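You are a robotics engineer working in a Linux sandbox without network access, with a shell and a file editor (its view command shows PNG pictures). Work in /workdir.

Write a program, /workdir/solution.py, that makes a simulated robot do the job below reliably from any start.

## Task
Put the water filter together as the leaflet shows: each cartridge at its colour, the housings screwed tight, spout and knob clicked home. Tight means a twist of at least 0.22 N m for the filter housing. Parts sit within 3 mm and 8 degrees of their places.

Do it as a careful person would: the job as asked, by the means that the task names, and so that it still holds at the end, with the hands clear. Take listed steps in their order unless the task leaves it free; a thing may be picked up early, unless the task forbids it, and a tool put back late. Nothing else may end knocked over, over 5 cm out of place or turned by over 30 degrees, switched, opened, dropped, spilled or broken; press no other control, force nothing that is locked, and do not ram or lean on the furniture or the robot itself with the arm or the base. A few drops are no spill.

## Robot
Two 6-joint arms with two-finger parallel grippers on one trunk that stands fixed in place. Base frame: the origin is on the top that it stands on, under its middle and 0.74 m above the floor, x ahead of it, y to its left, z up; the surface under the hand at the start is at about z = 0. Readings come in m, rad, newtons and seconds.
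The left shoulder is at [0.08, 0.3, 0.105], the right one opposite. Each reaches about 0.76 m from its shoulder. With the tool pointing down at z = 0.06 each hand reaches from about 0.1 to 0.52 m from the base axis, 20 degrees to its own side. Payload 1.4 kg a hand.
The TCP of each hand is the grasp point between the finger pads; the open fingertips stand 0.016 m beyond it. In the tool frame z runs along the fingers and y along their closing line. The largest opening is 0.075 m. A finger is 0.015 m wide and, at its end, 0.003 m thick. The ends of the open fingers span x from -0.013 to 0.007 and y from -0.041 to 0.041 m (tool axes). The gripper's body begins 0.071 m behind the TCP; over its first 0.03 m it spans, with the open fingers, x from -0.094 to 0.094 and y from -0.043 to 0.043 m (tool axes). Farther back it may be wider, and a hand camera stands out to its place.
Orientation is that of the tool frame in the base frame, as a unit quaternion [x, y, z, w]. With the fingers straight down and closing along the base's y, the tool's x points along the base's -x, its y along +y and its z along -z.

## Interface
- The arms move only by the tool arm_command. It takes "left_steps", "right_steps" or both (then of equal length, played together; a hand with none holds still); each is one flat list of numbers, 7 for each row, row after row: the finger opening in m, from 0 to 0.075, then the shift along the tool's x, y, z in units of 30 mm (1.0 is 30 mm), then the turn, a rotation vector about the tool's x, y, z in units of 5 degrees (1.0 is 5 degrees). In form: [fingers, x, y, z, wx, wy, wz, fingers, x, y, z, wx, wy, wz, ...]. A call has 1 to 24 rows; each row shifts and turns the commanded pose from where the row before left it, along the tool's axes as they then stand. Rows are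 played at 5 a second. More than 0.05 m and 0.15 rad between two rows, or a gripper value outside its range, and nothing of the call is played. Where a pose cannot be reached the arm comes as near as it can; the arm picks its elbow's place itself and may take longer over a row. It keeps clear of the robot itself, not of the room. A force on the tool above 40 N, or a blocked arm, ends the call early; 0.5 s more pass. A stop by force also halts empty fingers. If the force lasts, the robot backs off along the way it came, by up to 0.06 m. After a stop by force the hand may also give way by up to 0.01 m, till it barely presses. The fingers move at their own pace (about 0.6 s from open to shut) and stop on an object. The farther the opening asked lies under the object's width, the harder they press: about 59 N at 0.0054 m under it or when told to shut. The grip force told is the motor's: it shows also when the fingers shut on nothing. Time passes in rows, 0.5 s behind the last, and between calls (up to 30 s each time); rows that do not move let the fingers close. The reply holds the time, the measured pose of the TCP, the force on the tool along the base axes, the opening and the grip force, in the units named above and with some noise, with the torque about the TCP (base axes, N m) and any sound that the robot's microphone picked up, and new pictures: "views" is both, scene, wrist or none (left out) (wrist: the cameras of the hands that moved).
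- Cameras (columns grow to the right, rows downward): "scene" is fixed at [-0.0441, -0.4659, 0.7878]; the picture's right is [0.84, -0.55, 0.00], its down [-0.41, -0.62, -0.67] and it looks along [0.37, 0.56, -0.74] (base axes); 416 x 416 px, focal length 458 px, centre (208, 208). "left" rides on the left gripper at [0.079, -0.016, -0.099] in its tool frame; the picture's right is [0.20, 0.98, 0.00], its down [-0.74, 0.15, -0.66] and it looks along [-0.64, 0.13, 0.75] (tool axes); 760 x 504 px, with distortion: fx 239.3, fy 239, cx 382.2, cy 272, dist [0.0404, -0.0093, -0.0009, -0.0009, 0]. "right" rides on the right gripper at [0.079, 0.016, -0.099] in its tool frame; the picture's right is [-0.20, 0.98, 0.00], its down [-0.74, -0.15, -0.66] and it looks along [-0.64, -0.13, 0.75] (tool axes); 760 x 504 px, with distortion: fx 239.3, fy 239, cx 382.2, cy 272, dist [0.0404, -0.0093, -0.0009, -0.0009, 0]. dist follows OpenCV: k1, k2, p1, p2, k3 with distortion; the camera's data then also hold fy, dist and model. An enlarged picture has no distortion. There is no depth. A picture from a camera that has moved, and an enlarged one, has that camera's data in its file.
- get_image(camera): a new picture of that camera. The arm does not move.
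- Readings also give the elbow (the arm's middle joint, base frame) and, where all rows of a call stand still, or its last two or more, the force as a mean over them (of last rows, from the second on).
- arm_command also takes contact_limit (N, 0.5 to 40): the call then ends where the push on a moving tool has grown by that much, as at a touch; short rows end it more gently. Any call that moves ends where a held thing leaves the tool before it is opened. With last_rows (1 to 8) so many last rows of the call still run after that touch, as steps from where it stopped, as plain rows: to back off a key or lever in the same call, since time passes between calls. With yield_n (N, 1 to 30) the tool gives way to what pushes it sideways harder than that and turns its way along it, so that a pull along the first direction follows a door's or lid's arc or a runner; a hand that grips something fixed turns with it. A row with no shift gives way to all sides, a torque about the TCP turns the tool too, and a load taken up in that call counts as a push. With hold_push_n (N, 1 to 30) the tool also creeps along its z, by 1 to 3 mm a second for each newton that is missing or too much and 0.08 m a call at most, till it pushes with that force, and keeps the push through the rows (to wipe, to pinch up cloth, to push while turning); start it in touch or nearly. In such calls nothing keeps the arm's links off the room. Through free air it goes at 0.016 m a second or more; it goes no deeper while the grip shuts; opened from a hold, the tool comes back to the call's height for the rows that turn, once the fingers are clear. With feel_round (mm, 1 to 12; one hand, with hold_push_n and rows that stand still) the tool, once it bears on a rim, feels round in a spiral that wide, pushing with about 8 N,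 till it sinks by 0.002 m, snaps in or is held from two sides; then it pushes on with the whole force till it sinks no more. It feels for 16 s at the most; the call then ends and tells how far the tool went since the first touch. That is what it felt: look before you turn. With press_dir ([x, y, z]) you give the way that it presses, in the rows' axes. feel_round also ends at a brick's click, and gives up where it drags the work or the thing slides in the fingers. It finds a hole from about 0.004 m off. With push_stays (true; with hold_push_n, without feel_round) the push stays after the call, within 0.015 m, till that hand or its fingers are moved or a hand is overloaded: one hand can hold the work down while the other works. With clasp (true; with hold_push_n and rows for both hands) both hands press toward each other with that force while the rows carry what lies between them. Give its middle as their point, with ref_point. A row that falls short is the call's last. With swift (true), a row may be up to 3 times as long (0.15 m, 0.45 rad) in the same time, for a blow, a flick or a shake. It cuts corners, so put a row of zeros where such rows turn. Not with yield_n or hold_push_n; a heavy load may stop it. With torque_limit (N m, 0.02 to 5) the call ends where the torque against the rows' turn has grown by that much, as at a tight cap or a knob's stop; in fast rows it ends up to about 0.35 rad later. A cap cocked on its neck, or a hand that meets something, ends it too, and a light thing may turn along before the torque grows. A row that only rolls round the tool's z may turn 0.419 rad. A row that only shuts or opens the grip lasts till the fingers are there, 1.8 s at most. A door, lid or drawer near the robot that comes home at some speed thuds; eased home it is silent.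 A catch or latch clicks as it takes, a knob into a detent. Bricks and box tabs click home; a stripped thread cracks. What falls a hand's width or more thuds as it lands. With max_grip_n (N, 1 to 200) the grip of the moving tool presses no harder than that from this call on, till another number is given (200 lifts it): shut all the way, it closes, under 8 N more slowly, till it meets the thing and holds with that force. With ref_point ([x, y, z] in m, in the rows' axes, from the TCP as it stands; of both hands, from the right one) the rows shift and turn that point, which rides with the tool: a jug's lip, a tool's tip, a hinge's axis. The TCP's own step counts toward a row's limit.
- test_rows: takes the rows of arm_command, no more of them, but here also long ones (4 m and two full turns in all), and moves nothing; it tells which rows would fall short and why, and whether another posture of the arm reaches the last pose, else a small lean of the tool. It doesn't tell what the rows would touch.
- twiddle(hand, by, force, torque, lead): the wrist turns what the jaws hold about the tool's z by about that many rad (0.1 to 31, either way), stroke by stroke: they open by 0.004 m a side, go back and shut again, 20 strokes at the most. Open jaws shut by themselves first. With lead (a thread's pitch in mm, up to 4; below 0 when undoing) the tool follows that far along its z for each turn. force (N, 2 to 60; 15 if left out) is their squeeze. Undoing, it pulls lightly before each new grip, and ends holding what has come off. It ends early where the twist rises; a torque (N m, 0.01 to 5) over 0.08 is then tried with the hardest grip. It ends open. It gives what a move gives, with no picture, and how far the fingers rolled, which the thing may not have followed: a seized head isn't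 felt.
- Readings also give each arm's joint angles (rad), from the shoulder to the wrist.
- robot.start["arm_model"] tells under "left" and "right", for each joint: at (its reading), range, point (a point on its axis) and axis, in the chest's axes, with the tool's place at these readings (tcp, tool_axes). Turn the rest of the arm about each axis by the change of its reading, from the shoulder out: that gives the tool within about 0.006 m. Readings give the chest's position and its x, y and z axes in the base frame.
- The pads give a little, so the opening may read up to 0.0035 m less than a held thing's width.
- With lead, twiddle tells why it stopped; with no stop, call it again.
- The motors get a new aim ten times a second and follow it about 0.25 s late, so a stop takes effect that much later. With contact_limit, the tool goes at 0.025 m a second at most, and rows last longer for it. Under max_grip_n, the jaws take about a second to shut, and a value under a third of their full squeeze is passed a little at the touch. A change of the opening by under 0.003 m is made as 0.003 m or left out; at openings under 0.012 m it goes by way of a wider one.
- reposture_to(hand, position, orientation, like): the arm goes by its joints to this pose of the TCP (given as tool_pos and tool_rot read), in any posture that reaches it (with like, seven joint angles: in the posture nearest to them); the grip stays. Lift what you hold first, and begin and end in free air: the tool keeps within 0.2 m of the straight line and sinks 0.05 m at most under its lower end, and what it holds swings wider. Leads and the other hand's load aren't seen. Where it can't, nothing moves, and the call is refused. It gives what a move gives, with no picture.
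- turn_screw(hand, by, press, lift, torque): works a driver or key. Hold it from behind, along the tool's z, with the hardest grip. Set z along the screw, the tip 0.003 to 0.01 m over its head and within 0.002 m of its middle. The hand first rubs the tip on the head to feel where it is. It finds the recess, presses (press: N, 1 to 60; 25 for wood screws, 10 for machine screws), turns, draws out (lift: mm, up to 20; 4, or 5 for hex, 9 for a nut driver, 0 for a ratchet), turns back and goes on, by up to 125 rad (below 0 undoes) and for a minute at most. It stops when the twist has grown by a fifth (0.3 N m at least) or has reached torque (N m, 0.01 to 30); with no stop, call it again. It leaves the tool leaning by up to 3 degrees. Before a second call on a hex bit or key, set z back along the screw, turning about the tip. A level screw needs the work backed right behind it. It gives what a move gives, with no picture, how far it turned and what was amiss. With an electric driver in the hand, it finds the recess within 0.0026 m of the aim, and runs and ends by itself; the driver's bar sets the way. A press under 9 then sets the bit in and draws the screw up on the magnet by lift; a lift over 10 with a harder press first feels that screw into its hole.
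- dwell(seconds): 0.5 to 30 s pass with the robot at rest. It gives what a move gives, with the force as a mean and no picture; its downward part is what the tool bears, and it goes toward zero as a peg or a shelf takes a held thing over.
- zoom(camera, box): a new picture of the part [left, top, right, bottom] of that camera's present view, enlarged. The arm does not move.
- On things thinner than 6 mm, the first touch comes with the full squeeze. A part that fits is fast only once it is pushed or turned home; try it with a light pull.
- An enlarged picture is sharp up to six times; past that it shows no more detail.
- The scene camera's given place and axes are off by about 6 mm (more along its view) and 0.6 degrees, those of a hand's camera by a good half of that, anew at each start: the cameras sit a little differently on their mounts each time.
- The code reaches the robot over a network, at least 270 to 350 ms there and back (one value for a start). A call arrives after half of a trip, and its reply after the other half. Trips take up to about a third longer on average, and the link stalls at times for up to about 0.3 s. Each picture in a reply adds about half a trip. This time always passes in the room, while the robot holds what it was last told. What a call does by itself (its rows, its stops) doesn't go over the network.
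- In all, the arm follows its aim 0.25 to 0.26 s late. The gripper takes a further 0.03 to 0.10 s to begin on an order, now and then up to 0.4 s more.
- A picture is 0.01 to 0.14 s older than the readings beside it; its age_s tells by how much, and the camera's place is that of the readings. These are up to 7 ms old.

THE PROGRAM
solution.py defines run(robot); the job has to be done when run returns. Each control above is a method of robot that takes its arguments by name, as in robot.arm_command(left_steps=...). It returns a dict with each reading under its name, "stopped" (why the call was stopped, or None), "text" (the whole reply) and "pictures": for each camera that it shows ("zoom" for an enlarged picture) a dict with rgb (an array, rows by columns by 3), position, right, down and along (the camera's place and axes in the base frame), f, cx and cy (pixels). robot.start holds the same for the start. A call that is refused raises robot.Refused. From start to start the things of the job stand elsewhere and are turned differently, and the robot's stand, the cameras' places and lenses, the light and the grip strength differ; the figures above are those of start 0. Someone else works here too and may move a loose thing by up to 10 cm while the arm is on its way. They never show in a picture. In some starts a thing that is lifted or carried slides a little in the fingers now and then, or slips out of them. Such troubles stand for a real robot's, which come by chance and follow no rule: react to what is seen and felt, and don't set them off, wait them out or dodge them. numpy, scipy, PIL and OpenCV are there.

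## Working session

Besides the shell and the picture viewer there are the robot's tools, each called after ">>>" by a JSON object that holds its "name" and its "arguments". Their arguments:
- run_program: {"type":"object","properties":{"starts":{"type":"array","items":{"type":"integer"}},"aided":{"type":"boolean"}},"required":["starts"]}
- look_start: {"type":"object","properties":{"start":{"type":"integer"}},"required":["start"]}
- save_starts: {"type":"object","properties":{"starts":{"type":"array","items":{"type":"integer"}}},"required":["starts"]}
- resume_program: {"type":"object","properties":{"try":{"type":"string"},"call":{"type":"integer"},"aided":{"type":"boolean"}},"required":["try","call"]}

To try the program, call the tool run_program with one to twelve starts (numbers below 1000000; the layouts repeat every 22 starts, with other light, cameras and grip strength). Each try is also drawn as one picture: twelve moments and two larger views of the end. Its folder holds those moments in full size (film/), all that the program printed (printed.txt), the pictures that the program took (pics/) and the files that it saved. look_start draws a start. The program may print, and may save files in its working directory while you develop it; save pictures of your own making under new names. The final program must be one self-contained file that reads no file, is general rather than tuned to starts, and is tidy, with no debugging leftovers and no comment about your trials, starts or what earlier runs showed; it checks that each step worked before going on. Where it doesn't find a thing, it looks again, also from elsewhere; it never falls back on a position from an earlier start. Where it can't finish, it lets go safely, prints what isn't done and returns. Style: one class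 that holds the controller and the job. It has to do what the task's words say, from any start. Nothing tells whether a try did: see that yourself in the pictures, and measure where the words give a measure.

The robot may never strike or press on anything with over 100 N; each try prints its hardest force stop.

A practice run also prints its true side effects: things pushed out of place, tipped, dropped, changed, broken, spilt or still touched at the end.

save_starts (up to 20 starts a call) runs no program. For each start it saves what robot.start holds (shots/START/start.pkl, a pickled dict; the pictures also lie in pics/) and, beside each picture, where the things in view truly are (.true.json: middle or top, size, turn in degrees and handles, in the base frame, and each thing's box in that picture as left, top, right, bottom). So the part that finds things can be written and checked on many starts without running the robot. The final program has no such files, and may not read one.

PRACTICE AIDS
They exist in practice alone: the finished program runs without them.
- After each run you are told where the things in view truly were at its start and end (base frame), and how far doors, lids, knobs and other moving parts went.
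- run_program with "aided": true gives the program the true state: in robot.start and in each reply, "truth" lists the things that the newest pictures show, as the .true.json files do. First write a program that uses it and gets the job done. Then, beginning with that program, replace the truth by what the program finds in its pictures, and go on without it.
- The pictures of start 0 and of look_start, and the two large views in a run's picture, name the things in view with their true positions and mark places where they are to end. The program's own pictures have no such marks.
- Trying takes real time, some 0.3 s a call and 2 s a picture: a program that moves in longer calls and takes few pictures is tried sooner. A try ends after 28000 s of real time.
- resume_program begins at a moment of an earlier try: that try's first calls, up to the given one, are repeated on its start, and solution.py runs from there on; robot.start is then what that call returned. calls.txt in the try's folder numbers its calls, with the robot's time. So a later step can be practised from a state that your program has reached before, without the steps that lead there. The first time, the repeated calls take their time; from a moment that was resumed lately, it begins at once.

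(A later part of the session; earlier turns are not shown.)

View /workdir/pics/m.png

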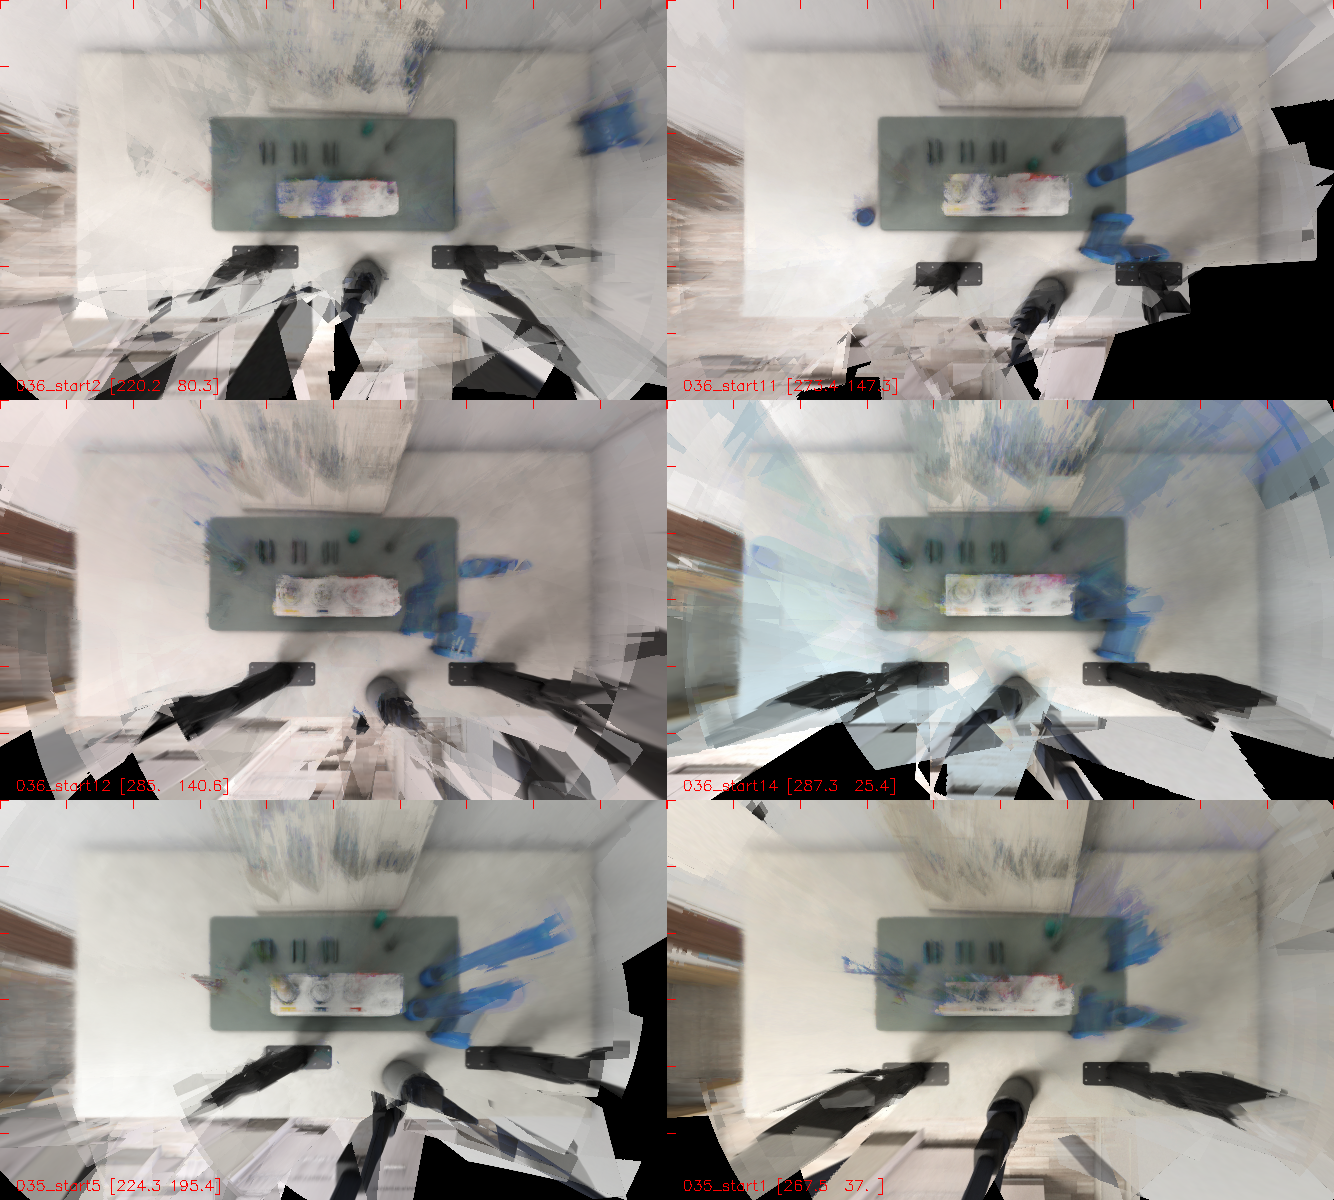

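```bash
cd /workdir/dev; cat src/10_geometry.py src/20_arm.py src/30_vision.py
```

```text
"""Puts the three-stage water filter together with two soft, roughly calibrated arms.

Places are kept in the frame of the filter base: origin on the table under its middle, y along it
toward the first stage, z up. The base is the landmark by which cameras and arms are calibrated.
Poses are 4x4 matrices; a part's frame lies in the middle of its lower end, z along its axis.
"""
import math
from itertools import permutations
from types import SimpleNamespace as Record

import cv2
import numpy as np
from scipy.spatial.transform import Rotation

X, Y, Z = np.eye(3)
ORIGIN = np.zeros(3)


# ---------------------------------------------------------------- geometry

def norm(v):
    return np.linalg.norm(v, axis=-1)


def unit(v):
    return v / np.maximum(norm(v), 1e-12)[..., None]


def dot(a, b):
    return np.sum(a * b, -1)


def turn(axis, angle=1.0):
    """Rotation matrices for the rotation vectors axis * angle."""
    v = np.asarray(axis) * np.asarray(angle)[..., None]
    size = norm(v)[..., None, None]
    k = np.cross(np.eye(3), unit(v)[..., None, :])
    return np.eye(3) + np.sin(size) * k + (1 - np.cos(size)) * (k @ k)


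def frame(place=ORIGIN, axes=np.eye(3)):
    pose = np.zeros(np.broadcast_shapes(np.shape(place)[:-1], np.shape(axes)[:-2]) + (4, 4))
    pose[..., :3, :3], pose[..., :3, 3], pose[..., 3, 3] = axes, place, 1
    return pose


def inverse(pose):
    back = np.swapaxes(pose[..., :3, :3], -1, -2)
    return frame(-(back @ pose[..., :3, 3:])[..., 0], back)


def apply(pose, points):
    return np.asarray(points) @ np.swapaxes(pose[..., :3, :3], -1, -2) + pose[..., None, :3, 3]


def shifted(pose, by):
    return frame(pose[..., :3, 3] + by, pose[..., :3, :3])


def nudged(pose, step):
    """The pose shifted by step[:3] and turned about its own origin by step[3:]."""
    return frame(pose[:3, 3] + step[..., :3], turn(step[..., 3:]) @ pose[:3, :3])


def step_between(a, b):
    return np.r_[b[:3, 3] - a[:3, 3], Rotation.from_matrix(b[:3, :3] @ a[:3, :3].T).as_rotvec()]


def subdivided(poses, count):
    """These poses with so many even steps from each to the next."""
    shares = np.arange(count)[:, None] / count
    return np.vstack([nudged(a, shares * step_between(a, b)) for a, b in zip(poses, poses[1:])] + [poses[-1:]])


def aligned(a, b):
    """The shortest rotation that takes direction a to direction b."""
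    axis = np.cross(a, b)
    return turn(unit(axis) if norm(axis) > 1e-9 else X, math.atan2(norm(axis), a @ b))


def grid(*ranges):
    return np.stack(np.meshgrid(*ranges, indexing='ij'), -1).reshape(-1, len(ranges))


def box(middle, half, axes=np.eye(3)):
    return Record(pose=frame(middle, axes), half=np.array(half, float), round=False)


def rod(a, b, radius):
    a, b = np.array(a, float), np.array(b, float)
    return Record(pose=frame((a + b) / 2, aligned(Z, unit(b - a))),
                  half=np.array([radius, radius, norm(b - a) / 2]), round=True)


def placed(pose, solids):
    return [Record(pose=pose @ s.pose, half=s.half, round=s.round) for s in solids]


def distance(points, solids, most=0.1):
    """Signed distance of each point from the nearest solid, up to the most."""
    flat = np.ascontiguousarray(points.reshape(-1, 3).T, np.float32)
    least = np.full(flat.shape[1], most, np.float32)
    low, high = flat.min(1, initial=9) - most, flat.max(1, initial=-9) + most
    for solid in solids:
        middle, axes = solid.pose[:3, 3], solid.pose[:3, :3]
        reach = abs(axes) @ solid.half
        if np.all((middle + reach > low) & (middle - reach < high)):
            x, y, z = np.abs(np.float32(axes.T) @ flat - np.float32(middle @ axes)[:, None])
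            hx, hy, hz = solid.half.tolist()
            over = (np.sqrt(x * x + y * y) - hx, z - hz) if solid.round else (x - hx, y - hy, z - hz)
            outside = np.sqrt(sum(np.maximum(o, 0) ** 2 for o in over))
            least = np.minimum(least, np.where(outside > 0, outside, np.maximum.reduce(over)))
    return least.reshape(points.shape[:-1])


def hidden(eye, points, solids, margin=0.002):
    """Which points have a solid, grown by the margin, between them and the eye."""
    result = np.zeros(len(points), bool)
    for solid in solids:
        to_solid = inverse(solid.pose)
        start = apply(to_solid, eye[None])[0]
        ray = apply(to_solid, points) - start + 1e-12
        half = solid.half + margin
        cuts = np.stack([(-half - start) / ray, (half - start) / ray])
        enter = np.maximum(cuts.min(0).max(1), 0)
        leave = np.minimum(cuts.max(0).min(1), 1 - 3 * abs(margin) / norm(ray))
        hit = enter < leave
        if solid.round:
            nearest = np.clip(-(ray[:, :2] @ start[:2]) / dot(ray[:, :2], ray[:, :2]), enter, leave)
            hit &= norm(start[:2] + nearest[:, None] * ray[:, :2]) < half[0]
        result |= hit
    return result


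# ---------------------------------------------------------------- the arms

JOINT_AXES = np.array([Z, Y, Y, Y, Z, X])
JOINT_PLACES = np.array([(0, 0, 0), (0.02, 0, 0.105), (0, 0, 0.264), (0.245, 0, 0.06), (0.074, 0, 0), (0, 0, 0)])
FLANGE = frame((0.1663, 0, -0.044), turn(Y, math.pi / 2))
LOWEST = np.array([-2.0, -1.2, -1.5359, -1.5359, -1.5359, -2.0595])
HIGHEST = np.array([2.0, 2.0595, 1.2, 1.5359, 1.5359, 2.0595])
USUAL = np.array([0, 0.2, -0.2, 1.0, 0, 0])
FRICTION = np.array([4.5, 11, 10, 6, 6, 5.5]) / 1000        # rad by which each joint trails its aim
STIFFNESS = np.array([80, 80, 80, 10, 10, 10])              # N m per rad
BACKLASH = 0.003
LINK_MASSES = np.array([0, 1.4, 1.0, 0.45, 0.4, 0.7])
LINK_MIDDLES = np.array([(0, 0, 0, 1), (0, 0, 0.132, 1), (0.1225, 0, 0.03, 1), (0.037, 0, 0, 1),
                         (0.02, 0, 0, 1), (0.075, 0, -0.005, 1)])
# Upper arm, forearm and wrist as balls of 0.048 m: their middles in the frames of those links.
ARM_BALLS = {1: [(0, 0, 0.185), (0, 0, 0.264)], 2: [(0.03, 0, 0.05), (0.1, 0, 0.055), (0.17, 0, 0.06), (0.245, 0, 0.06)],
             3: [(0.037, 0, 0), (0.074, 0, 0), (0.074, 0, 0.07)]}
WIDEST = 0.075
DOWN = turn(Y, math.pi)

# What makes an arm lie elsewhere than it reads: for each joint an offset, a gain, bending and play
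# under gravity, and play against its motion; then shift and turn of the foot and of the camera.
ERROR_MEAN = np.r_[[0] * 6, 0, 6, -4, -10, -2, 0, [0] * 12, -2, [0] * 5, 0, 0, 0, 0, -15, 0, [0] * 6] / 1000
ERROR_SPREAD = np.r_[25, 25, 25, 30, 30, 30, [10] * 6, 3, 4, 4, 15, 15, 15, [4] * 6, 2, 1, 1, 1, 2, 2,
                     15, 15, 5, 8, 9, 20, 0.7, 0.7, 0.7, 4, 4, 4] / 1000
JOINT_SCATTER = 0.002                                       # rad left unexplained by that model

# A finger's sections in the tool frame (mm): z, its far edge in x, its thickness. Its near face is x = 7.
FINGER = np.array([(16, -4, 3), (9, -10.5, 4.2), (0, -18.5, 5.8), (-11, -28, 7.7), (-20, -36, 11),
                   (-34, -49, 17), (-46, -65, 22), (-56, -96, 28), (-70, -96, 29)])
# The edges of a finger that its own camera sees as the outline (mm).
FINGER_OUTER = np.array([(6.9, 2.8, 15.9), (6.9, 5.7, -0.1), (7.1, 7.5, -11), (7.3, 10.8, -19.6),
                         (7.3, 15.4, -30.5), (7.4, 21.1, -44.2), (6.2, 25, -51.2)])
FINGER_INNER = np.array([(-3.2, 0.2, 17.1), (-10.5, 0.2, 9.2), (-18, 0.2, 0.7), (-34.2, 1.3, -17.7),
                         (-49.9, 2.3, -35.4)])


def links(q):
    """Frames of the six links and of the tool, seen from the arm's foot."""
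    joints = frame(JOINT_PLACES, turn(JOINT_AXES, q))
    frames = [joints[..., 0, :, :]]
    for i in range(1, 6):
        frames.append(frames[-1] @ joints[..., i, :, :])
    return np.stack(frames + [frames[-1] @ FLANGE], -3)


def joint_angles(tool):
    """Angles that give the tool this pose seen from the foot, and how far the elbow is still bent."""
    hand = tool @ inverse(FLANGE)
    wrist = hand[..., :3, 3]
    swing = np.arctan2(wrist[..., 1], wrist[..., 0])
    axes = turn(Z, -swing) @ hand[..., :3, :3]
    pitch = (np.arctan2(-axes[..., 2, 0], axes[..., 0, 0]) + math.pi / 2) % math.tau - math.pi / 2
    out = norm(wrist[..., :2]) - 0.02 - 0.074 * np.cos(pitch)
    up = wrist[..., 2] - 0.105 + 0.074 * np.sin(pitch)
    upper, fore, span = 0.264, math.hypot(0.245, 0.06), np.hypot(out, up)
    above = np.arccos(np.clip((upper ** 2 + span ** 2 - fore ** 2) / (2 * upper * span), -1, 1))
    below = np.arccos(np.clip((fore ** 2 + span ** 2 - upper ** 2) / (2 * fore * span), -1, 1))
    shoulder = math.pi / 2 - np.arctan2(up, out) - above
    forearm = math.atan2(0.06, 0.245) - np.arctan2(up, out) + below
    q = [swing, shoulder, forearm - shoulder, pitch - forearm, np.arcsin(np.clip(axes[..., 1, 0], -1, 1)),
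         np.arctan2(-axes[..., 1, 2], axes[..., 1, 1])]
    return np.stack(q, -1), above + below


def new_arm(name):
    side = 1 if name == 'left' else -1
    right, down = unit(np.array([0.2032 * side, 0.9791, -0.0003])), np.array([-0.7386, 0.1532 * side, -0.6565])
    along = unit(np.cross(right, down))
    mount = frame((0.079, -0.0163 * side, -0.099), np.c_[right, np.cross(along, right), along])
    foot = frame((0.06, 0.3 * side, 0))
    return Record(name=name, side=side, told_foot=foot, told_mount=mount, foot=foot, mount=mount,
                  errors=ERROR_MEAN.copy(), doubt=np.diag(ERROR_SPREAD ** 2), sightings=[],
                  local=np.zeros(6), local_q=USUAL, q=None, lag=np.zeros(6), way=np.zeros(6),
                  opening=WIDEST, width=WIDEST, held=None, in_hand=None, way_out=None, failed_at=[])


def error_terms(q, way):
    frames = links(q)[..., :6, :, :]
    moments = (frames @ LINK_MIDDLES[:, :, None])[..., :3, 0] * LINK_MASSES[:, None]
    borne = np.cumsum(LINK_MASSES[::-1])[::-1]
    lever = np.cumsum(moments[..., ::-1, :], -2)[..., ::-1, :] - borne[:, None] * frames[..., :3, 3]
    load = dot((frames[..., :3, :3] @ JOINT_AXES[:, :, None])[..., 0], np.cross(lever, -9.81 * Z))
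    return np.stack([np.ones_like(q), q - USUAL, load, np.tanh(load / 0.05), way + 0 * q], -2)


def angle_errors(arm, q, way, local=True):
    errors = np.sum(error_terms(q, way) * arm.errors[:30].reshape(5, 6), -2)
    return errors + local * arm.local * np.exp(-8 * norm(q - arm.local_q) ** 2)[..., None]


def true_foot(arm):
    return nudged(arm.foot, arm.errors[30:36])


def true_links(arm, q=None, way=None, local=True):
    """Where the links and the tool truly are at these readings."""
    q, way = arm.q if q is None else q, arm.way if way is None else way
    return true_foot(arm) @ links(q + angle_errors(arm, q, way, local))


def tool_pose(arm, q=None):
    return true_links(arm, q)[..., 6, :, :]


def readings_for(arm, tool, way=None):
    """The readings at which the tool truly has this pose, and the room (rad) left to the limits."""
    true, bend = joint_angles(inverse(true_foot(arm)) @ tool)
    q = true
    for _ in range(2):
        q = true - angle_errors(arm, q, arm.way if way is None else way)
    return q, np.minimum(np.minimum(q - LOWEST, HIGHEST - q).min(-1), bend / 2 - 0.15)


def camera_model(arm, q, way, local=False):
    """The hand camera's pose, and how it changes with the arm's errors and with its joints."""
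    frames = true_links(arm, q, way, local)
    camera = frames[6] @ nudged(arm.mount, arm.errors[36:])

    def turning(axes, about):
        return np.vstack([np.cross(axes, camera[:3, 3] - about).T, axes.T])

    by_joint = turning((frames[:6, :3, :3] @ JOINT_AXES[:, :, None])[..., 0], frames[:6, :3, 3])
    by_error = np.hstack([by_joint * term for term in error_terms(q, way)]
                         + [np.eye(6)[:, :3], turning(np.eye(3), true_foot(arm)[:3, 3]),
                            np.kron(np.eye(2), frames[6, :3, :3])])
    return camera, by_error, by_joint


def model_scatter(by_joint):
    return by_joint @ by_joint.T * JOINT_SCATTER ** 2 + np.diag([0.0003] * 3 + [0.001] * 3) ** 2


def calibrate(arm):
    """Fits the arm's errors to all its sightings of the base; the last one also corrects it locally."""
    if not arm.sightings:
        return
    for _ in range(2):
        weight = np.diag(ERROR_SPREAD ** -2.0)
        pull = weight @ (ERROR_MEAN - arm.errors)
        for seen in arm.sightings:
            camera, by_error, by_joint = camera_model(arm, seen.q, seen.way)
            soften = np.linalg.inv(np.eye(6) + seen.weight @ model_scatter(by_joint))
            miss = step_between(camera, seen.pose)
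            known = soften @ seen.weight
            trust = 1.0 if seen is arm.sightings[-1] else 1 / (1 + miss @ known @ miss / 40)
            weight += trust * by_error.T @ known @ by_error
            pull += trust * by_error.T @ (known @ miss + soften @ seen.pull)
        arm.doubt = np.linalg.inv(weight)
        arm.errors = arm.errors + arm.doubt @ pull
    seen = arm.sightings[-1]
    camera, _, by_joint = camera_model(arm, seen.q, seen.way)
    weight = by_joint.T @ seen.weight @ by_joint + np.eye(6) / (1.5 * JOINT_SCATTER) ** 2
    arm.local = np.linalg.solve(weight, by_joint.T @ (seen.weight @ step_between(camera, seen.pose) + seen.pull))
    arm.local_q = seen.q


def finger_points(opening):
    """Points (m) on the skin of the two fingers, one array for each."""
    points = [(x, y, z) for z, far, thick in FINGER for y in (0.03 * (16 - z), thick)
              for x in np.linspace(far, 7, 2 + int((7 - far) / (10 if z > -30 else 22)))]
    return [(np.array(points) / 1000 + Y * opening / 2) * [1, side, 1] for side in (1, -1)]


def hand_balls(side, opening):
    """The hand as balls (x, y, z, radius) in the tool frame."""
    lens = np.array([0.088, -0.018 * side, -0.111])
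    balls = [(*p, 0) for finger in finger_points(opening) for p in finger]
    balls += [(x, y, -0.078, 0.016) for x in np.linspace(-0.082, -0.005, 5) for y in (-0.033, -0.011, 0.011, 0.033)]
    balls += [(-0.044, 0, z, 0.034) for z in (-0.11, -0.135)] + [(*lens, 0.022)]
    balls += [(*p, 0.013) for p in np.linspace((-0.005, 0, -0.122), lens, 5)[:-1]]
    return np.array(balls)


def link_balls(frames):
    return np.concatenate([apply(frames[..., link, :, :], middles) for link, middles in ARM_BALLS.items()], -2)


def arm_solids(arm, q=None):
    frames, reach = true_links(arm, q), arm.width / 2 + 0.029
    pieces = {1: [rod((0, 0, -0.04), (0, 0, 0.304), 0.05)], 2: [rod((-0.02, 0, 0.045), (0.285, 0, 0.06), 0.05)],
              3: [rod((-0.04, 0, 0), (0.114, 0, 0), 0.05), rod((0.074, 0, 0), (0.074, 0, 0.11), 0.045)],
              6: [box((-0.044, 0, -0.07), (0.052, reach, 0.022)), rod((-0.044, 0, -0.09), (-0.044, 0, -0.2), 0.04),
                  box((-0.018, 0, -0.016), (0.028, reach - 0.012, 0.033)), box((0.05, 0, -0.114), (0.055, 0.032, 0.018))]}
    return [solid for link, solids in pieces.items() for solid in placed(frames[link], solids)]


def tool_axes(heading, tilt):
    """Fingers down, their tips leaning by the tilt toward the heading, the camera on the other side."""
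    return turn(Z, heading) @ turn(Y, -np.asarray(tilt)) @ DOWN


# ---------------------------------------------------------------- pictures

# Weights of red, green and blue whose sum falls from the inside of an edge to its outside.
LIGHT = np.ones(3) / 3
INK = -np.array([0, 0.3, 0.7])
ANY = np.zeros(3)                                           # any change of colour will do


def new_view(picture):
    left, _, right = np.linalg.svd(np.c_[picture['right'], picture['down'], picture['along']])
    return Record(image=cv2.GaussianBlur(picture['rgb'].astype(np.float32), (0, 0), 0.6),
                  pose=frame(picture['position'], left @ right), bend=picture.get('dist'),
                  focal=np.array([picture['f'], picture.get('fy', picture['f'])]),
                  centre=np.array([picture['cx'], picture['cy']]) - 0.5,
                  free=np.ones(picture['rgb'].shape[:2], np.uint8), solids=[])


def project(view, points):
    """Pixels of the points; those far to the side or behind land outside the picture."""
    local = (points - view.pose[:3, 3]) @ view.pose[:3, :3]
    depth = np.maximum(local[..., 2], 0.25 * norm(local[..., :2]) + 1e-9)
    x, y = local[..., 0] / depth, local[..., 1] / depth
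    if view.bend is not None:
        k1, k2, p1, p2, _ = view.bend
        r2 = np.minimum(x * x + y * y, 4.5)
        scale = 1 + r2 * (k1 + r2 * k2)
        x, y = x * scale + 2 * p1 * x * y + p2 * (r2 + 2 * x * x), y * scale + p1 * (r2 + 2 * y * y) + 2 * p2 * x * y
    return np.stack([x, y], -1) * view.focal + view.centre


def sample(image, pixels, how=cv2.INTER_LINEAR):
    """The image's values at the pixels, zero outside it."""
    flat = pixels.reshape(-1, 2).astype(np.float32)
    rows = np.resize(flat, (len(flat) // 1024 + 1, 1024, 2))
    values = cv2.remap(image, rows, None, how).reshape((-1,) + image.shape[2:])
    return values[:len(flat)].reshape(pixels.shape[:-1] + image.shape[2:])


def mask_hand(view, opening):
    """Marks what the camera's own hand covers; the view's pose is that in the tool frame."""
    palm = grid((-0.1, -0.04, 0.009), np.linspace(-1, 1, 7) * (opening / 2 + 0.031), (-0.061, -0.09))
    for piece in finger_points(opening) + [palm]:
        cv2.fillConvexPoly(view.free, cv2.convexHull(project(view, piece).astype(np.int32)), 0)
    view.free = cv2.erode(view.free, np.ones((7, 7), np.uint8))


def in_sight(view, points, solids=()):
    return (sample(view.free, project(view, points), cv2.INTER_NEAREST) > 0) \
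        & ~hidden(view.pose[:3, 3], points, view.solids + list(solids))


def edge_rows(points, tangents, outward, colour, keep=True):
    """Edge points as rows: place, direction, the way out of the thing, colour weights."""
    rows = np.hstack(np.broadcast_arrays(points, tangents, outward, colour))
    return rows[np.broadcast_to(keep, len(rows))]


def line(a, b, count, outward, colour, keep=True):
    shares = (np.arange(count)[:, None] + 0.5) / count
    return edge_rows(a + shares * (b - a), unit(b - a), outward, colour, keep)


def spokes(count):
    angles = np.arange(count) * math.tau / count
    return np.c_[np.cos(angles), np.sin(angles), 0 * angles]


def circle(middle, radius, count, colour, keep=True):
    out = spokes(count)
    return edge_rows(middle + radius * out, np.cross(Z, out), out, colour, keep)


def grazing(a, b, radius, eye, side):
    """The normal with which a ray from the eye grazes a rod, on the side that is given."""
    along = unit(b - a)
    to_eye = eye - a - along * ((eye - a) @ along)
    across = unit(np.cross(along, to_eye))
    share = min(radius / norm(to_eye), 1.0)
    return unit(to_eye) * share + across * math.copysign(math.sqrt(1 - share ** 2), across @ side)


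def slab_outline(slab, rounding, corner, eye, spacing, colour):
    """The outline of an upright box with rounded edges, without its corners."""
    rows = []
    for across, along in ((X, Y), (Y, X)):
        half = along * (slab.half @ along - corner)
        for face in (across, -across):
            for lid in (Z, -Z):
                middle = slab.pose[:3, 3] + (face + lid) * (slab.half - rounding)
                out = grazing(middle - half, middle + half, rounding, eye, face + lid)
                rows.append(line(middle - half + rounding * out, middle + half + rounding * out,
                                 int(2 * norm(half) / spacing), out, colour, out @ face >= 0 and out @ lid >= 0))
    return np.vstack(rows)


def moved(pose, edges):
    axes = pose[:3, :3].T
    return np.hstack([apply(pose, edges[:, :3]), edges[:, 3:6] @ axes, edges[:, 6:9] @ axes, edges[:, 9:]])


def trace(view, edges, reach):
    """Seeks each edge point across its edge, within reach pixels.

    Gives by how many pixels the edge lies off, how that changes with the point's place, and
    whether an edge was there.
    """
    pixels = project(view, edges[:, :3])
    slopes = (project(view, edges[:, None, :3] + 1e-5 * np.eye(3)) - pixels[:, None]) / 1e-5
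    along = unit(np.einsum('nk,nkj->nj', edges[:, 3:6], slopes))
    across = along[:, ::-1] * [1, -1]
    across *= np.where(np.einsum('nk,nkj,nj->n', edges[:, 6:9], slopes, across) < 0, -1, 1)[:, None]
    offsets = np.arange(-reach - 1.5, reach + 1.6, 0.5)
    strip = sum(sample(view.image, (pixels + k * along)[:, None] + offsets[:, None] * across[:, None]) for k in (-1, 0, 1)) / 3
    profile = dot(strip, edges[:, None, 9:])
    fall = np.where(edges[:, 9:].any(1)[:, None], profile[:, :-4] - profile[:, 4:], norm(strip[:, :-4] - strip[:, 4:]))
    offsets = offsets[3:-3]
    peak = (fall[:, 1:-1] >= fall[:, :-2]) & (fall[:, 1:-1] > fall[:, 2:])
    merit = np.where(peak, fall[:, 1:-1] / (abs(profile[:, 3:-3]) + 25), 0) / (1 + 0.5 * (offsets / reach) ** 2)
    best = np.argmax(merit >= np.where(edges[:, 9:].any(1), 0.6, 1)[:, None] * merit.max(1, keepdims=True), 1)
    rows = np.arange(len(best))
    before, at, after = (fall[rows, best + i] for i in range(3))
    off = offsets[best] + 0.25 * np.clip((before - after) / np.minimum(before - 2 * at + after, -1e-6), -1, 1)
    return off, np.einsum('nkj,nj->nk', slopes, across), peak[rows, best] & (at > 10)


def fit_pose(pose, prior, doubt, evidence, reaches, sign=1):
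    """Lays edges on pictures by moving a thing (sign 1) or the camera (sign -1).

    evidence(pose, reach) lists views with the edges that they should show. The prior pose and its
    covariance hold what the pictures leave open. Blur may make a thing look a little larger or smaller,
    so that is fitted as a seventh unknown.
    """
    prior_weight = np.diag([0.0] * 6 + [2.0 if sign > 0 else 1e9])
    prior_weight[:6, :6] = np.linalg.inv(doubt)
    for reach in reaches:
        offs, slopes, expected = [np.zeros(0)], [np.zeros((0, 6))], 0
        for view, edges in evidence(pose, reach):
            if len(edges):
                off, slope, found = trace(view, edges, reach)
                offs.append(off[found])
                slopes.append(sign * np.hstack([slope, np.cross(edges[:, :3] - pose[:3, 3], slope)])[found])
                expected += len(edges)
        off, slope = np.concatenate(offs), np.insert(np.vstack(slopes), 6, 1, 1)
        step, home = np.zeros(7), np.r_[step_between(pose, prior), 0]
        for scale in (reach, reach / 2, reach / 4, reach / 4):
            trust = 1 / (1 + ((off - slope @ step) / scale) ** 2) / max(0.8, reach / 3) ** 2
            weight = slope.T @ (trust[:, None] * slope)
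            step = np.linalg.solve(weight + prior_weight, slope.T @ (trust * off) + prior_weight @ home)
        pose = nudged(pose, step[:6])
    left = off - slope @ step
    good, away = int(np.sum(abs(left) < reaches[-1] / 2)), np.r_[step_between(prior, pose), step[6]]
    support = np.sum(2.5 / (1 + (left / 0.8) ** 2)) - expected - away @ prior_weight @ away
    return Record(pose=pose, weight=weight[:6, :6], pull=slope.T[:6] @ (trust * left), good=good,
                  share=good / max(expected, 1), support=support)


def best_move(view, edges, moves, width):
    """Of these rigid moves, the one that lays the edges on the most contrast, width pixels to each side."""
    rays = edges[:, :3] - view.pose[:3, 3]
    out = unit(np.cross(rays, edges[:, 3:6]))
    out *= (np.sign(dot(out, edges[:, 6:9])) * width * norm(rays) / view.focal[0])[:, None]
    scores = []
    for batch in np.array_split(moves, len(moves) // 1000 + 1):
        pixels = [project(view, apply(batch, edges[:, :3] + side * out)) for side in (-1, 1)]
        inner, outer = (dot(sample(view.image, p), edges[:, 9:]) for p in pixels)
        free = sample(view.free, pixels[0], cv2.INTER_NEAREST) * sample(view.free, pixels[1], cv2.INTER_NEAREST)
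        scores.append(np.sum(np.clip(inner - outer, -30, 50) * free, 1))
    return moves[np.argmax(np.concatenate(scores))]


def fit_mount(arm, views):
    """Finds the camera's true place on the hand from the outline of the open fingers."""
    view = Record(**{**vars(views[0]), 'image': np.mean([v.image for v in views], 0), 'pose': arm.told_mount,
                     'free': np.ones_like(views[0].free)})
    rows = []
    for mirror in ([1, 1, 1], [1, -1, 1]):
        outer, inner = ((corners / 1000 + Y * WIDEST / 2) * mirror for corners in (FINGER_OUTER, FINGER_INNER))
        rows += [line(a, b, 5, Y * mirror, -LIGHT) for a, b in zip(outer, outer[1:])]
        rows += [line(a, b, 4, -Y * mirror, -LIGHT) for a, b in zip(inner, inner[1:])]
        rows.append(line(outer[0] - 0.0026 * Y * mirror, outer[0], 1, Z, -LIGHT))
    edges, axes = np.vstack(rows), arm.told_mount[:3, :3]
    across = np.arange(-0.012, 0.0121, 0.0015)
    move = best_move(view, edges, frame(grid(across, across, np.arange(-0.022, 0.0221, 0.002)) @ axes.T), 3)

    def evidence(pose, _):
        view.pose = pose
        return [(view, edges)]

    spread = np.kron(np.eye(2), axes) * [0.003, 0.003, 0.006, 0.003, 0.003, 0.003]
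    return fit_pose(inverse(move) @ arm.told_mount, arm.told_mount, spread @ spread.T, evidence,
                    (6, 4, 3, 2, 1.5), -1)
```

```bash
cd /workdir/dev; cat src/40_product.py src/50_finding.py src/55_grips.py
```

```text
# ---------------------------------------------------------------- the filter and its parts

BASE_TOP, BOARD_TOP = 0.0455, 0.01
BASE = box((0, 0, (BOARD_TOP + BASE_TOP) / 2), (0.05, 0.165, (BASE_TOP - BOARD_TOP) / 2))
BOARD = box((0.0743, -0.0003, BOARD_TOP / 2), (0.165, 0.36, BOARD_TOP / 2))
TABLE = box((0, 0, -0.5), (2, 2, 0.5))
# The hands stay over the work: off the leaflet that leans behind the board, and off whatever is beyond.
SURROUNDINGS = [box((0.443, 0, 0.072), (0.1, 0.31, 0.2), turn(Y, 0.52)), box((0.92, 0, 0), (0.5, 2, 2)),
                box((0, 1.19, 0), (2, 0.5, 2)), box((0, -1.19, 0), (2, 0.5, 2))]
CLUTTER = box(ORIGIN, (0.3, 0.62, 0.125))                   # the layer in which loose parts may turn up
NECKS = np.array([(0, y, BASE_TOP) for y in (0.12, 0.038, -0.044)])
LABELS = NECKS - 0.0387 * X
NECK_TOP, SPIGOT_TOP = 0.0615, 0.08
STEM, STEM_TOP = np.array([-0.026, -0.114, BASE_TOP]), 0.06
SOCKET, SOCKET_TOP = np.array([0.02, -0.138, BASE_TOP]), 0.063
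HOLDER, HOLDER_TOP = np.array([0.15, -0.16, BOARD_TOP]), 0.028
RAIL_TOP = 0.019
RAILS = [box((0.135, y + side, 0.0145), (0.031, 0.002, 0.0045)) for y in (0.195, 0.103, 0.011) for side in (-0.0135, 0.0135)]


def post(foot, top, radius):
    return rod(foot, (foot[0], foot[1], top), radius)


FITTINGS = [post(neck, top, radius) for neck in NECKS for top, radius in ((NECK_TOP, 0.022), (SPIGOT_TOP, 0.006))] \
    + [post(STEM, STEM_TOP, 0.004), post(SOCKET, SOCKET_TOP, 0.012), post(HOLDER, HOLDER_TOP, 0.011)] + RAILS

FLOORS = [BOARD] + [box((0.135, y, 0.0145), (0.031, 0.016, 0.0045)) for y in (0.195, 0.103, 0.011)] + [BASE]

# Tints: the direction of a colour in the log ratios of red and blue to green, and its least strength.
TINTS = {'yellow': (0.2, -0.98, 0.25), 'red': (0.96, -0.29, 0.4), 'blue': (-0.75, 0.66, 0.12), 'teal': (-0.99, -0.1, 0.4)}
CARTRIDGE_COLOURS = ('black', 'yellow', 'red')
COLOURS = ['unseen', 'plain', 'dusky', 'black', *TINTS]
HUES = {'yellow': np.array([0.5, 0.5, -1]), 'red': np.array([1, -0.5, -0.5]), 'black': -LIGHT,
        'blue': np.array([-1, 0, 1]), 'teal': np.array([-1, 0.7, 0.3]), 'chrome': ANY}
SPOUT_LINE = np.array([(0, 0, z) for z in np.arange(0.056, 0.112, 0.008)]
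                      + [(0.032 - 0.032 * math.cos(a), 0, 0.1165 + 0.032 * math.sin(a)) for a in np.linspace(0, 2.9, 12)])


def probes(inside, outside):
    """Points that should and should not show a part's colour, with weights.

    Their coordinates (mm) run across the line of sight, toward the eye, toward the rim that outlines the
    top, and along the axis.
    """
    return np.vstack([np.c_[np.array(points) / 1000, np.full(len(points), weight / len(points))]
                      for points, weight in ((inside, 1), (outside, -1.5))])


def solid_probes(radius, length, rows):
    def outline(r, beyond):
        sides = [(side * r, 0, 0, z) for side in (-1, 1) for z in np.linspace(0.1, 0.9, rows) * length]
        return sides + [(r * math.sin(a), 0, way * r * math.cos(a), z) for a in (-0.8, 0, 0.8)
                        for way, z in ((1, length + beyond), (-1, -beyond))]

    return probes(outline(0.75 * radius, -3) + [(0, 0, 0, length / 2)], outline(radius + 4, 2))


def round_kind(name, radius, length, **details):
    skin = [(*(radius * out + z * Z), 0) for z in np.linspace(0, length, 2 + int(length / 0.02)) for out in spokes(12)]
    return Record(name=name, radius=radius, length=length, solids=[rod(ORIGIN, length * Z, radius)],
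                  skin=np.array(skin), **details)


# A part is gripped at one of the heights on its axis, or that far aside of it, with the tool tilted against
# it by one of the tilts (degrees), and pinched so far beyond the TCP. On its way down to its seat it is
# measured anew at each of the stops.
SEAL = round_kind(
    'seal', 0.0275, 0.004, width=0.005, heights=(0.0015,), asides=(-0.025, 0.025), tilts=(0, 10, 20),
    pinch=0.013, squeeze=15, stops=(0.019, 0.003, 0),
    probes=probes(np.c_[25 * spokes(16), [2] * 16], np.c_[np.vstack([17 * spokes(8), 34 * spokes(8)]), [2] * 16]))
CARTRIDGE = round_kind(
    'cartridge', 0.0172, 0.09, width=0.0345, heights=(0.076, 0.06, 0.045), asides=(0,), tilts=range(-90, 91, 15),
    pinch=0.003, squeeze=35, stops=(0.024, 0.022),
    probes=probes([(x, y, 0, z) for x, y in ((-12, 12), (0, 17), (12, 12)) for z in (14, 35, 55, 76)],
                  [(x, 0, 0, z) for x in (-22, 22) for z in (20, 45, 70)]
                  + [(x, 16, 0, z) for x in (-8, 8) for z in (3, 87)] + [(0, 0, 13, 90), (0, 0, -13, 0)]))
HOUSING = round_kind(
    'housing', 0.0268, 0.112, width=0.052, heights=(0.1, 0.075, 0.056, 0.025), asides=(0,), tilts=range(-90, 91, 15),
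    pinch=0.002, squeeze=40, stops=(0.099, 0.08, 0.008, 0.005), probes=solid_probes(27, 112, 4))
KNOB = round_kind(
    'knob', 0.0127, 0.022, width=0.025, heights=(0.013,), asides=(0,), tilts=range(-90, 91, 15),
    pinch=0.008, squeeze=45, stops=(0.015, 0.013), probes=solid_probes(13, 22, 2))
SPOUT = Record(
    name='spout', radius=0.007, length=0.153, width=0.008, heights=(0.11, 0.1, 0.085), asides=(0,),
    tilts=range(-80, 81, 20), pinch=0.002, squeeze=200, stops=(0.022, 0.02),
    solids=[rod(ORIGIN, 0.05 * Z, 0.009), rod(0.05 * Z, SPOUT_LINE[7], 0.0045)]
    + [rod(a, 2 * b - a, 0.0055) for a, b in zip(SPOUT_LINE[7::2], SPOUT_LINE[8::2])],
    skin=np.array([(0, 0, z, 0.009) for z in (0.009, 0.022, 0.035, 0.048)] + [(*p, 0.006) for p in SPOUT_LINE]))
THREAD = 0.0095                                             # how far a housing sinks as it is screwed on
TIGHT = 0.22                                                # N m


def leaflet_steps(label_colours):
    """Each step: the kind and colour of its part, the seat where the part is let go, and its home under that."""
    def step(kind, colour, place, height, sink=0.0, heading=0.0):
        home = frame((*place[:2], height), turn(Z, heading))
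        return Record(kind=kind, colour=colour, home=home, seat=shifted(home, sink * Z), part=None, tries=0)

    return [step(SEAL, 'black', neck, BASE_TOP, 0.019) for neck in NECKS] \
        + [step(CARTRIDGE, colour, neck, NECK_TOP) for neck, colour in zip(NECKS, label_colours)] \
        + [step(HOUSING, 'blue', neck, 0.0495, THREAD) for neck in NECKS] \
        + [step(KNOB, 'teal', STEM, 0.049), step(SPOUT, 'chrome', SOCKET, 0.046, heading=-math.pi / 2)]


def rim_edges(eye, radius, height, way, rounding, colour, side=1):
    """The outline of a round part's rounded rim at the end that faces this way; side -1 for the rim of a hole."""
    rim = circle(height * Z - way * rounding, radius - side * rounding, 32, colour)
    out = side * rim[:, 6:9]
    normal = unit(np.cross(rim[:, 3:6], eye - rim[:, :3]))
    normal *= np.sign(dot(normal, out + way))[:, None]
    return edge_rows(rim[:, :3] + rounding * normal, rim[:, 3:6], normal, colour, (dot(normal, out) > 0) & (normal @ way > 0))


def band_edges(eye, radius, ends, colour, roundings=(None, None), count=10):
    """The outline of a stretch of a round part. An end with no rounding only borders on the next stretch."""
    low, high = ends[0] * Z, ends[1] * Z
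    sides = [grazing(low, high, radius, eye, sign * np.cross(Z, eye)) for sign in (1, -1)]
    rows = [line(low + radius * out, high + radius * out, count, out, colour, norm(eye[:2]) > 1.2 * radius) for out in sides]
    for end, way, rounding in zip(ends, (-Z, Z), roundings):
        if rounding is None:
            rim = circle(end * Z, radius, 32, colour)
            rows.append(edge_rows(rim[:, :3], rim[:, 3:6], way, colour, dot(rim[:, 6:9], unit(eye - rim[:, :3])) > 0.2))
        else:
            rows.append(rim_edges(eye, radius, end, way, rounding, colour))
    return np.vstack(rows)


def part_edges(part, eye):
    """The edges that the part shows to an eye, both in the part's frame."""
    kind, colour = part.kind, HUES[part.colour]
    if kind is SEAL:
        return np.vstack([rim_edges(eye, radius, height, way, 0.001, colour, side)
                          for radius, side in ((0.0275, 1), (0.0225, -1)) for height, way in ((0, -Z), (0.004, Z))])
    if kind is CARTRIDGE:
        bores = [circle(z * Z, 0.0063, 12, -LIGHT, way * unit(eye - z * Z)[2] > 0.35) for z, way in ((0, -1), (0.09, 1))]
        rims = [rim_edges(eye, 0.0177, z, way * Z, 0.0005, ANY)[::2] for z, way in ((0, -1), (0.09, 1))]
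        return np.vstack([band_edges(eye, 0.0172, (0.0075, 0.0825), colour, count=16)] + bores + rims)
    if kind is HOUSING:
        rows = np.vstack([band_edges(eye, 0.0264, (0.094, 0.112), colour, (None, 0.003), 4),
                          band_edges(eye, 0.0268, (0, 0.016), colour, (0, None), 3)])
        inner = (rows[:, 2] > 0.015) & (rows[:, 2] < 0.095) & (abs(rows[:, 8]) == 1)
        rows[inner, 9:] = ANY
        rows[inner & (rows[:, 8] * (eye[2] - rows[:, 2]) > 0), :2] *= 0.865       # seen through the clear wall
        tube = band_edges(eye, 0.0255, (0.022, 0.088), ANY, count=8)
        return np.vstack([rows, tube[abs(tube[:, 5]) > 0.5]])
    if kind is KNOB:
        return band_edges(eye, 0.0127, (0, 0.022), colour, (0.0005, 0.003), 5)
    rows = [band_edges(eye, 0.009, (0.015, 0.047), ANY, count=8), rim_edges(eye, 0.005, 0, -Z, 0.001, ANY)[::2]]
    for a, b in zip(SPOUT_LINE, SPOUT_LINE[1:]):
        for sign in (1, -1):
            out = grazing(a, b, 0.0045, eye, sign * np.cross(b - a, eye - a))
            rows.append(line(a + 0.0045 * out, b + 0.0045 * out, 2, out, ANY, abs(unit(b - a) @ unit(eye - a)) < 0.9))
    return np.vstack(rows)


def station_edges(eye, rough=False):
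    """Edges of base, board and labels. A rough search leaves out the edge that the leaflet stands near."""
    board = slab_outline(BOARD, 0.003, 0.025, eye, 0.016, -LIGHT)
    rows = [slab_outline(BASE, 0.0059, 0.008, eye, 0.008, LIGHT), board[~(rough & (board[:, 0] > 0.225))]]
    for neck, label in zip(NECKS, LABELS):
        for side in (1, -1):
            long_side, short_side = label + side * 0.0054 * X, label + side * 0.0199 * Y
            rows.append(line(long_side - 0.017 * Y, long_side + 0.017 * Y, 8, side * X, INK))
            rows.append(line(short_side - 0.004 * X, short_side + 0.004 * X, 4, side * Y, INK))
        rows.append(circle(neck + (SPIGOT_TOP - BASE_TOP) * Z, 0.003, 8, -LIGHT))
    return np.vstack(rows)



# ---------------------------------------------------------------- finding parts

def colour_map(view):
    """For each pixel the index in COLOURS of what it looks like."""
    pixels = view.image[::4, ::4].reshape(-1, 3)
    white = pixels[np.argsort(pixels.sum(1))[int(0.78 * len(pixels)):int(0.96 * len(pixels))]].mean(0)
    logs = np.log(view.image / white + 0.05).astype(np.float32)
    redness, blueness, light = logs[..., 0] - logs[..., 1], logs[..., 2] - logs[..., 1], logs.mean(-1)
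    around = cv2.morphologyEx(light, cv2.MORPH_CLOSE, np.ones((17, 17), np.uint8))
    colours = np.where(light < -0.95, COLOURS.index('dusky'), COLOURS.index('plain')).astype(np.uint8)
    colours[light < np.clip(around - 0.3, -1.4, -0.95)] = COLOURS.index('black')
    for name, (red, blue, least) in TINTS.items():
        strength = red * redness + blue * blueness - 1.5 * np.maximum(abs(blue * redness - red * blueness) - 0.04, 0)
        colours[strength > least + 0.3 * (light < -1.5)] = COLOURS.index(name)
    return colours * view.free


def read_labels(views):
    """The colours of the three labels on the base."""
    points = LABELS[:, None] + np.linspace(-0.012, 0.012, 5)[:, None] * Y
    seen = np.hstack([sample(view.colours, project(view, points), cv2.INTER_NEAREST) for view in views])
    return max(permutations(CARTRIDGE_COLOURS),
               key=lambda order: sum(np.sum(row == COLOURS.index(colour)) for row, colour in zip(seen, order)))


def silhouette(view, solids):
    """The pixels that these solids cover."""
    covered = np.zeros_like(view.free)
    for solid in solids:
        rim = spokes(12) if solid.round else grid((-1, 1), (-1, 1), [0])
        points = apply(solid.pose, np.vstack([rim + z * Z for z in np.linspace(-1, 1, 5)]) * solid.half)
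        pixels = project(view, points[(points - view.pose[:3, 3]) @ view.pose[:3, 2] > 0.01])
        if len(pixels) > 2:
            cv2.fillConvexPoly(covered, cv2.convexHull(np.rint(pixels).astype(np.int32)), 1)
    return cv2.dilate(covered, np.ones((3, 3), np.uint8)) > 0


def likeness(view, colour, explained):
    """1 where the view shows this colour, -1 where it shows bare room, about 0 where it tells nothing."""
    values = {'unseen': 0, 'plain': -1, 'dusky': 0.2 if colour == 'black' else -1, colour: 1}
    like = np.float32([values.get(name, -0.2) for name in COLOURS])[view.colours]
    like[silhouette(view, view.solids) & ((like < 0) | (colour == 'black'))] = 0
    like[silhouette(view, explained) & (like > 0)] = 0
    return like


def probe_points(kind, poses, eye):
    """The kind's probes as they lie, for this eye, on a part at each of these poses."""
    axis, to_eye = poses[:, :3, 2], eye - middle_of(kind, poses)
    across = unit(np.cross(axis, to_eye))
    near = np.cross(across, axis)
    rim = near * np.where(dot(axis, to_eye) > 0, -1, 1)[:, None]
    return kind.probes[:, :4] @ np.stack([across, near, rim, axis], 1) + poses[:, None, :3, 3]


def match(kind, poses, views, likes, solids=None):
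    """How many views' worth of evidence there is for a part at each pose, and how many could tell."""
    score, telling, weights = 0.0, 0.0, kind.probes[:, 4]
    for view, like in zip(views, likes):
        points = probe_points(kind, poses, view.pose[:3, 3])
        values = sample(like, project(view, points))
        if solids is not None:
            values *= ~hidden(view.pose[:3, 3], points.reshape(-1, 3), solids).reshape(values.shape)
        if kind is CARTRIDGE:                               # seen end on, it shows only a white cap
            values *= abs(dot(poses[:, :3, 2], unit(view.pose[:3, 3] - middle_of(kind, poses))))[:, None] < 0.9
        score = score + np.where(weights > 0, values, np.maximum(values, 0)) @ weights
        telling = telling + abs(values) @ np.maximum(weights, 0)
    return score, telling


def floor_under(points):
    heights = np.zeros(points.shape[:-1])
    for slab in FLOORS:
        over = np.all(abs(points[..., :2] - slab.pose[:2, 3]) < slab.half[:2], -1)
        heights = np.where(over, slab.pose[2, 3] + slab.half[2], heights)
    return heights


def posed(kind, middles, axes):
    return frame(middles - kind.length / 2 * axes[..., 2], axes)


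def middle_of(kind, pose):
    return pose[..., :3, 3] + kind.length / 2 * pose[..., :3, 2]


def likely_poses(kind, views, likes):
    """Standing and lying poses at the spots where the views show the most of the part's colour."""
    step = 0.003 if kind is SEAL else kind.radius / 4
    spots = grid(np.arange(-0.34, 0.27, step), np.arange(-0.62, 0.62, step), [0])
    spots[:, 2] = floor_under(spots)
    lying = turn(Z, np.arange(12) * math.pi / 12) @ turn(Y, math.pi / 2)
    poses = []
    for height, axes in [(kind.length / 2, np.eye(3)[None]), (kind.radius, lying)][:1 if kind is SEAL else 2]:
        points = (spots + height * Z)[:, None] + (0.025 * spokes(5) if kind is SEAL else ORIGIN[None])
        shown = sum(np.maximum(sample(like, project(view, points)), -0.5).mean(1) for view, like in zip(views, likes))
        best = np.argsort(-shown)[:400]
        poses.append(posed(kind, (spots[best] + height * Z)[:, None], axes).reshape(-1, 4, 4))
    return np.vstack(poses)


def best_near(kind, pose, pivot, spread, views, likes, random):
    """The pose that matches the views best, within about this spread along and about the pivot's axes."""
    def poses(steps):
        return pivot @ frame(steps[..., :3] * spread[:3], turn(steps[..., 3:] * spread[3:])) @ inverse(pivot) @ pose

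    step, width = np.zeros(6), np.ones(6)
    for _ in range(5):
        steps = step + width * random.normal(size=(200, 6))
        best = steps[np.argsort(0.01 * norm(steps) ** 2 - match(kind, poses(steps), views, likes)[0])[:20]]
        step, width = best.mean(0), 0.8 * best.std(0) + 0.2 * width
    return poses(step)


def flipped(kind, pose):
    return pose @ frame(kind.length * Z, turn(X, math.pi))


def at_rest(kind, pose):
    """The pose made to stand or lie flat on what is under it, or None if it is far from doing so."""
    middle, axis = middle_of(kind, pose), pose[:3, 2]
    for ideal, height, slack in ((np.sign(axis[2]) * Z, kind.length / 2, 0.3), (unit(axis * [1, 1, 0]), kind.radius, 0.04)):
        place = middle * [1, 1, 0] + (floor_under(middle) + height) * Z
        if norm(ideal - axis) < slack and norm(place - middle) < 0.006 and kind is not SPOUT:
            return posed(kind, place, aligned(axis, ideal) @ pose[:3, :3])
    return None


def end_vote(part, view, solids):
    """Above 0 if the view bears out which end of the part is the open one: only the closed end looks smooth."""
    kind, vote = part.kind, 0.0
    face = np.vstack([ring / 4 * spokes(4 * ring) for ring in (1, 2, 3, 4)])
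    x, y = face[:, :2].T
    smooth = np.c_[x * 0 + 1, x, y, x * x, x * y, y * y]
    for end, way in ((0, -1), (kind.length, 1)):
        points = apply(part.pose, face * (kind.radius - 0.0075) + end * Z)
        to_eye = view.pose[:3, 3] - points.mean(0)
        facing = way * unit(to_eye) @ part.pose[:3, 2]
        pixels = facing * 1.7 * kind.radius * view.focal[0] / norm(to_eye)
        if 0.42 < facing < 0.88 and pixels > 14 and in_sight(view, points, solids).all():
            logs = np.log(sample(view.image, project(view, points)) + 10)
            rough = norm(np.std(logs - smooth @ np.linalg.lstsq(smooth, logs, rcond=None)[0], 0))
            vote -= way * np.clip(math.log(rough / 0.08) / 0.4, -1, 1) * min(pixels / 25, 1)
    return vote


# ---------------------------------------------------------------- grips

WAYS = np.arange(24) * math.tau / 24
BACK_OFF = 0.05


def backed(tool, by=BACK_OFF):
    return tool @ frame(-by * Z)


def grips_on(part):
    """The tool's poses in the part's frame: a row for each grip, of the ways round the part that come to the same.

    A part that lies awkwardly may also be taken with the very fingertips, and near its ends.
    """
    kind, tools = part.kind, []
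    spare = [(max(kind.pinch, 0.011), kind.heights + (0.007, kind.length - 0.007) * (kind is CARTRIDGE or kind is HOUSING))]
    for pinch, heights in [(kind.pinch, kind.heights)] + spare * part.awkward:
        height, aside, tilt = grid(heights, kind.asides, np.radians(kind.tilts)).T
        tools.append(frame(np.c_[0 * aside, aside, height], tool_axes(0, tilt)) @ frame((-0.001, 0, -pinch)))
    grips = frame(ORIGIN, turn(Z, WAYS)) @ np.vstack(tools)[:, None]
    grips = grips[:, ::2].reshape(-1, 1, 4, 4) if kind is SPOUT else grips
    if kind is SEAL:
        return grips
    balls = hand_balls(1, kind.width + 0.016)
    gaps = [distance(apply(backed(grips[:, 0], by), balls[:, :3]), kind.solids) - balls[:, 3] for by in (0, 0.02, 0.04)]
    return grips[np.min(gaps, (0, 2)) > 0.004]


def seating_quality(kind, grips):
    """How well a part is seen, guided and pushed onto its seat with these grips."""
    tilt = np.degrees(np.arctan2(-grips[..., 2, 0], -grips[..., 2, 2]))
    if kind is KNOB or kind is SEAL:
        return np.interp(tilt, (-90, -45, -15, 0, 20, 45, 90), (0.02, 0.2, 0.8, 1, 1, 0.5, 0.02))
    return np.interp(tilt, (-90, -45, -15, 0, 15, 40, 60, 90), (0.02, 0.15, 0.3, 0.75, 1, 1, 0.55, 0.05))


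def lift_off(kind, pose):
    """How far straight up a part at this pose has to go to be free."""
    return kind.stops[0] + 0.01 if floor_under(pose[:3, 3]) > 0.04 and pose[2, 2] > 0.9 else 0.03


def miss(pose, seat):
    """How far (m, rad) a part's lower end and axis are from the seat's."""
    return norm(pose[:3, 3] - seat[:3, 3]), norm(pose[:3, 2] - seat[:3, 2])
```

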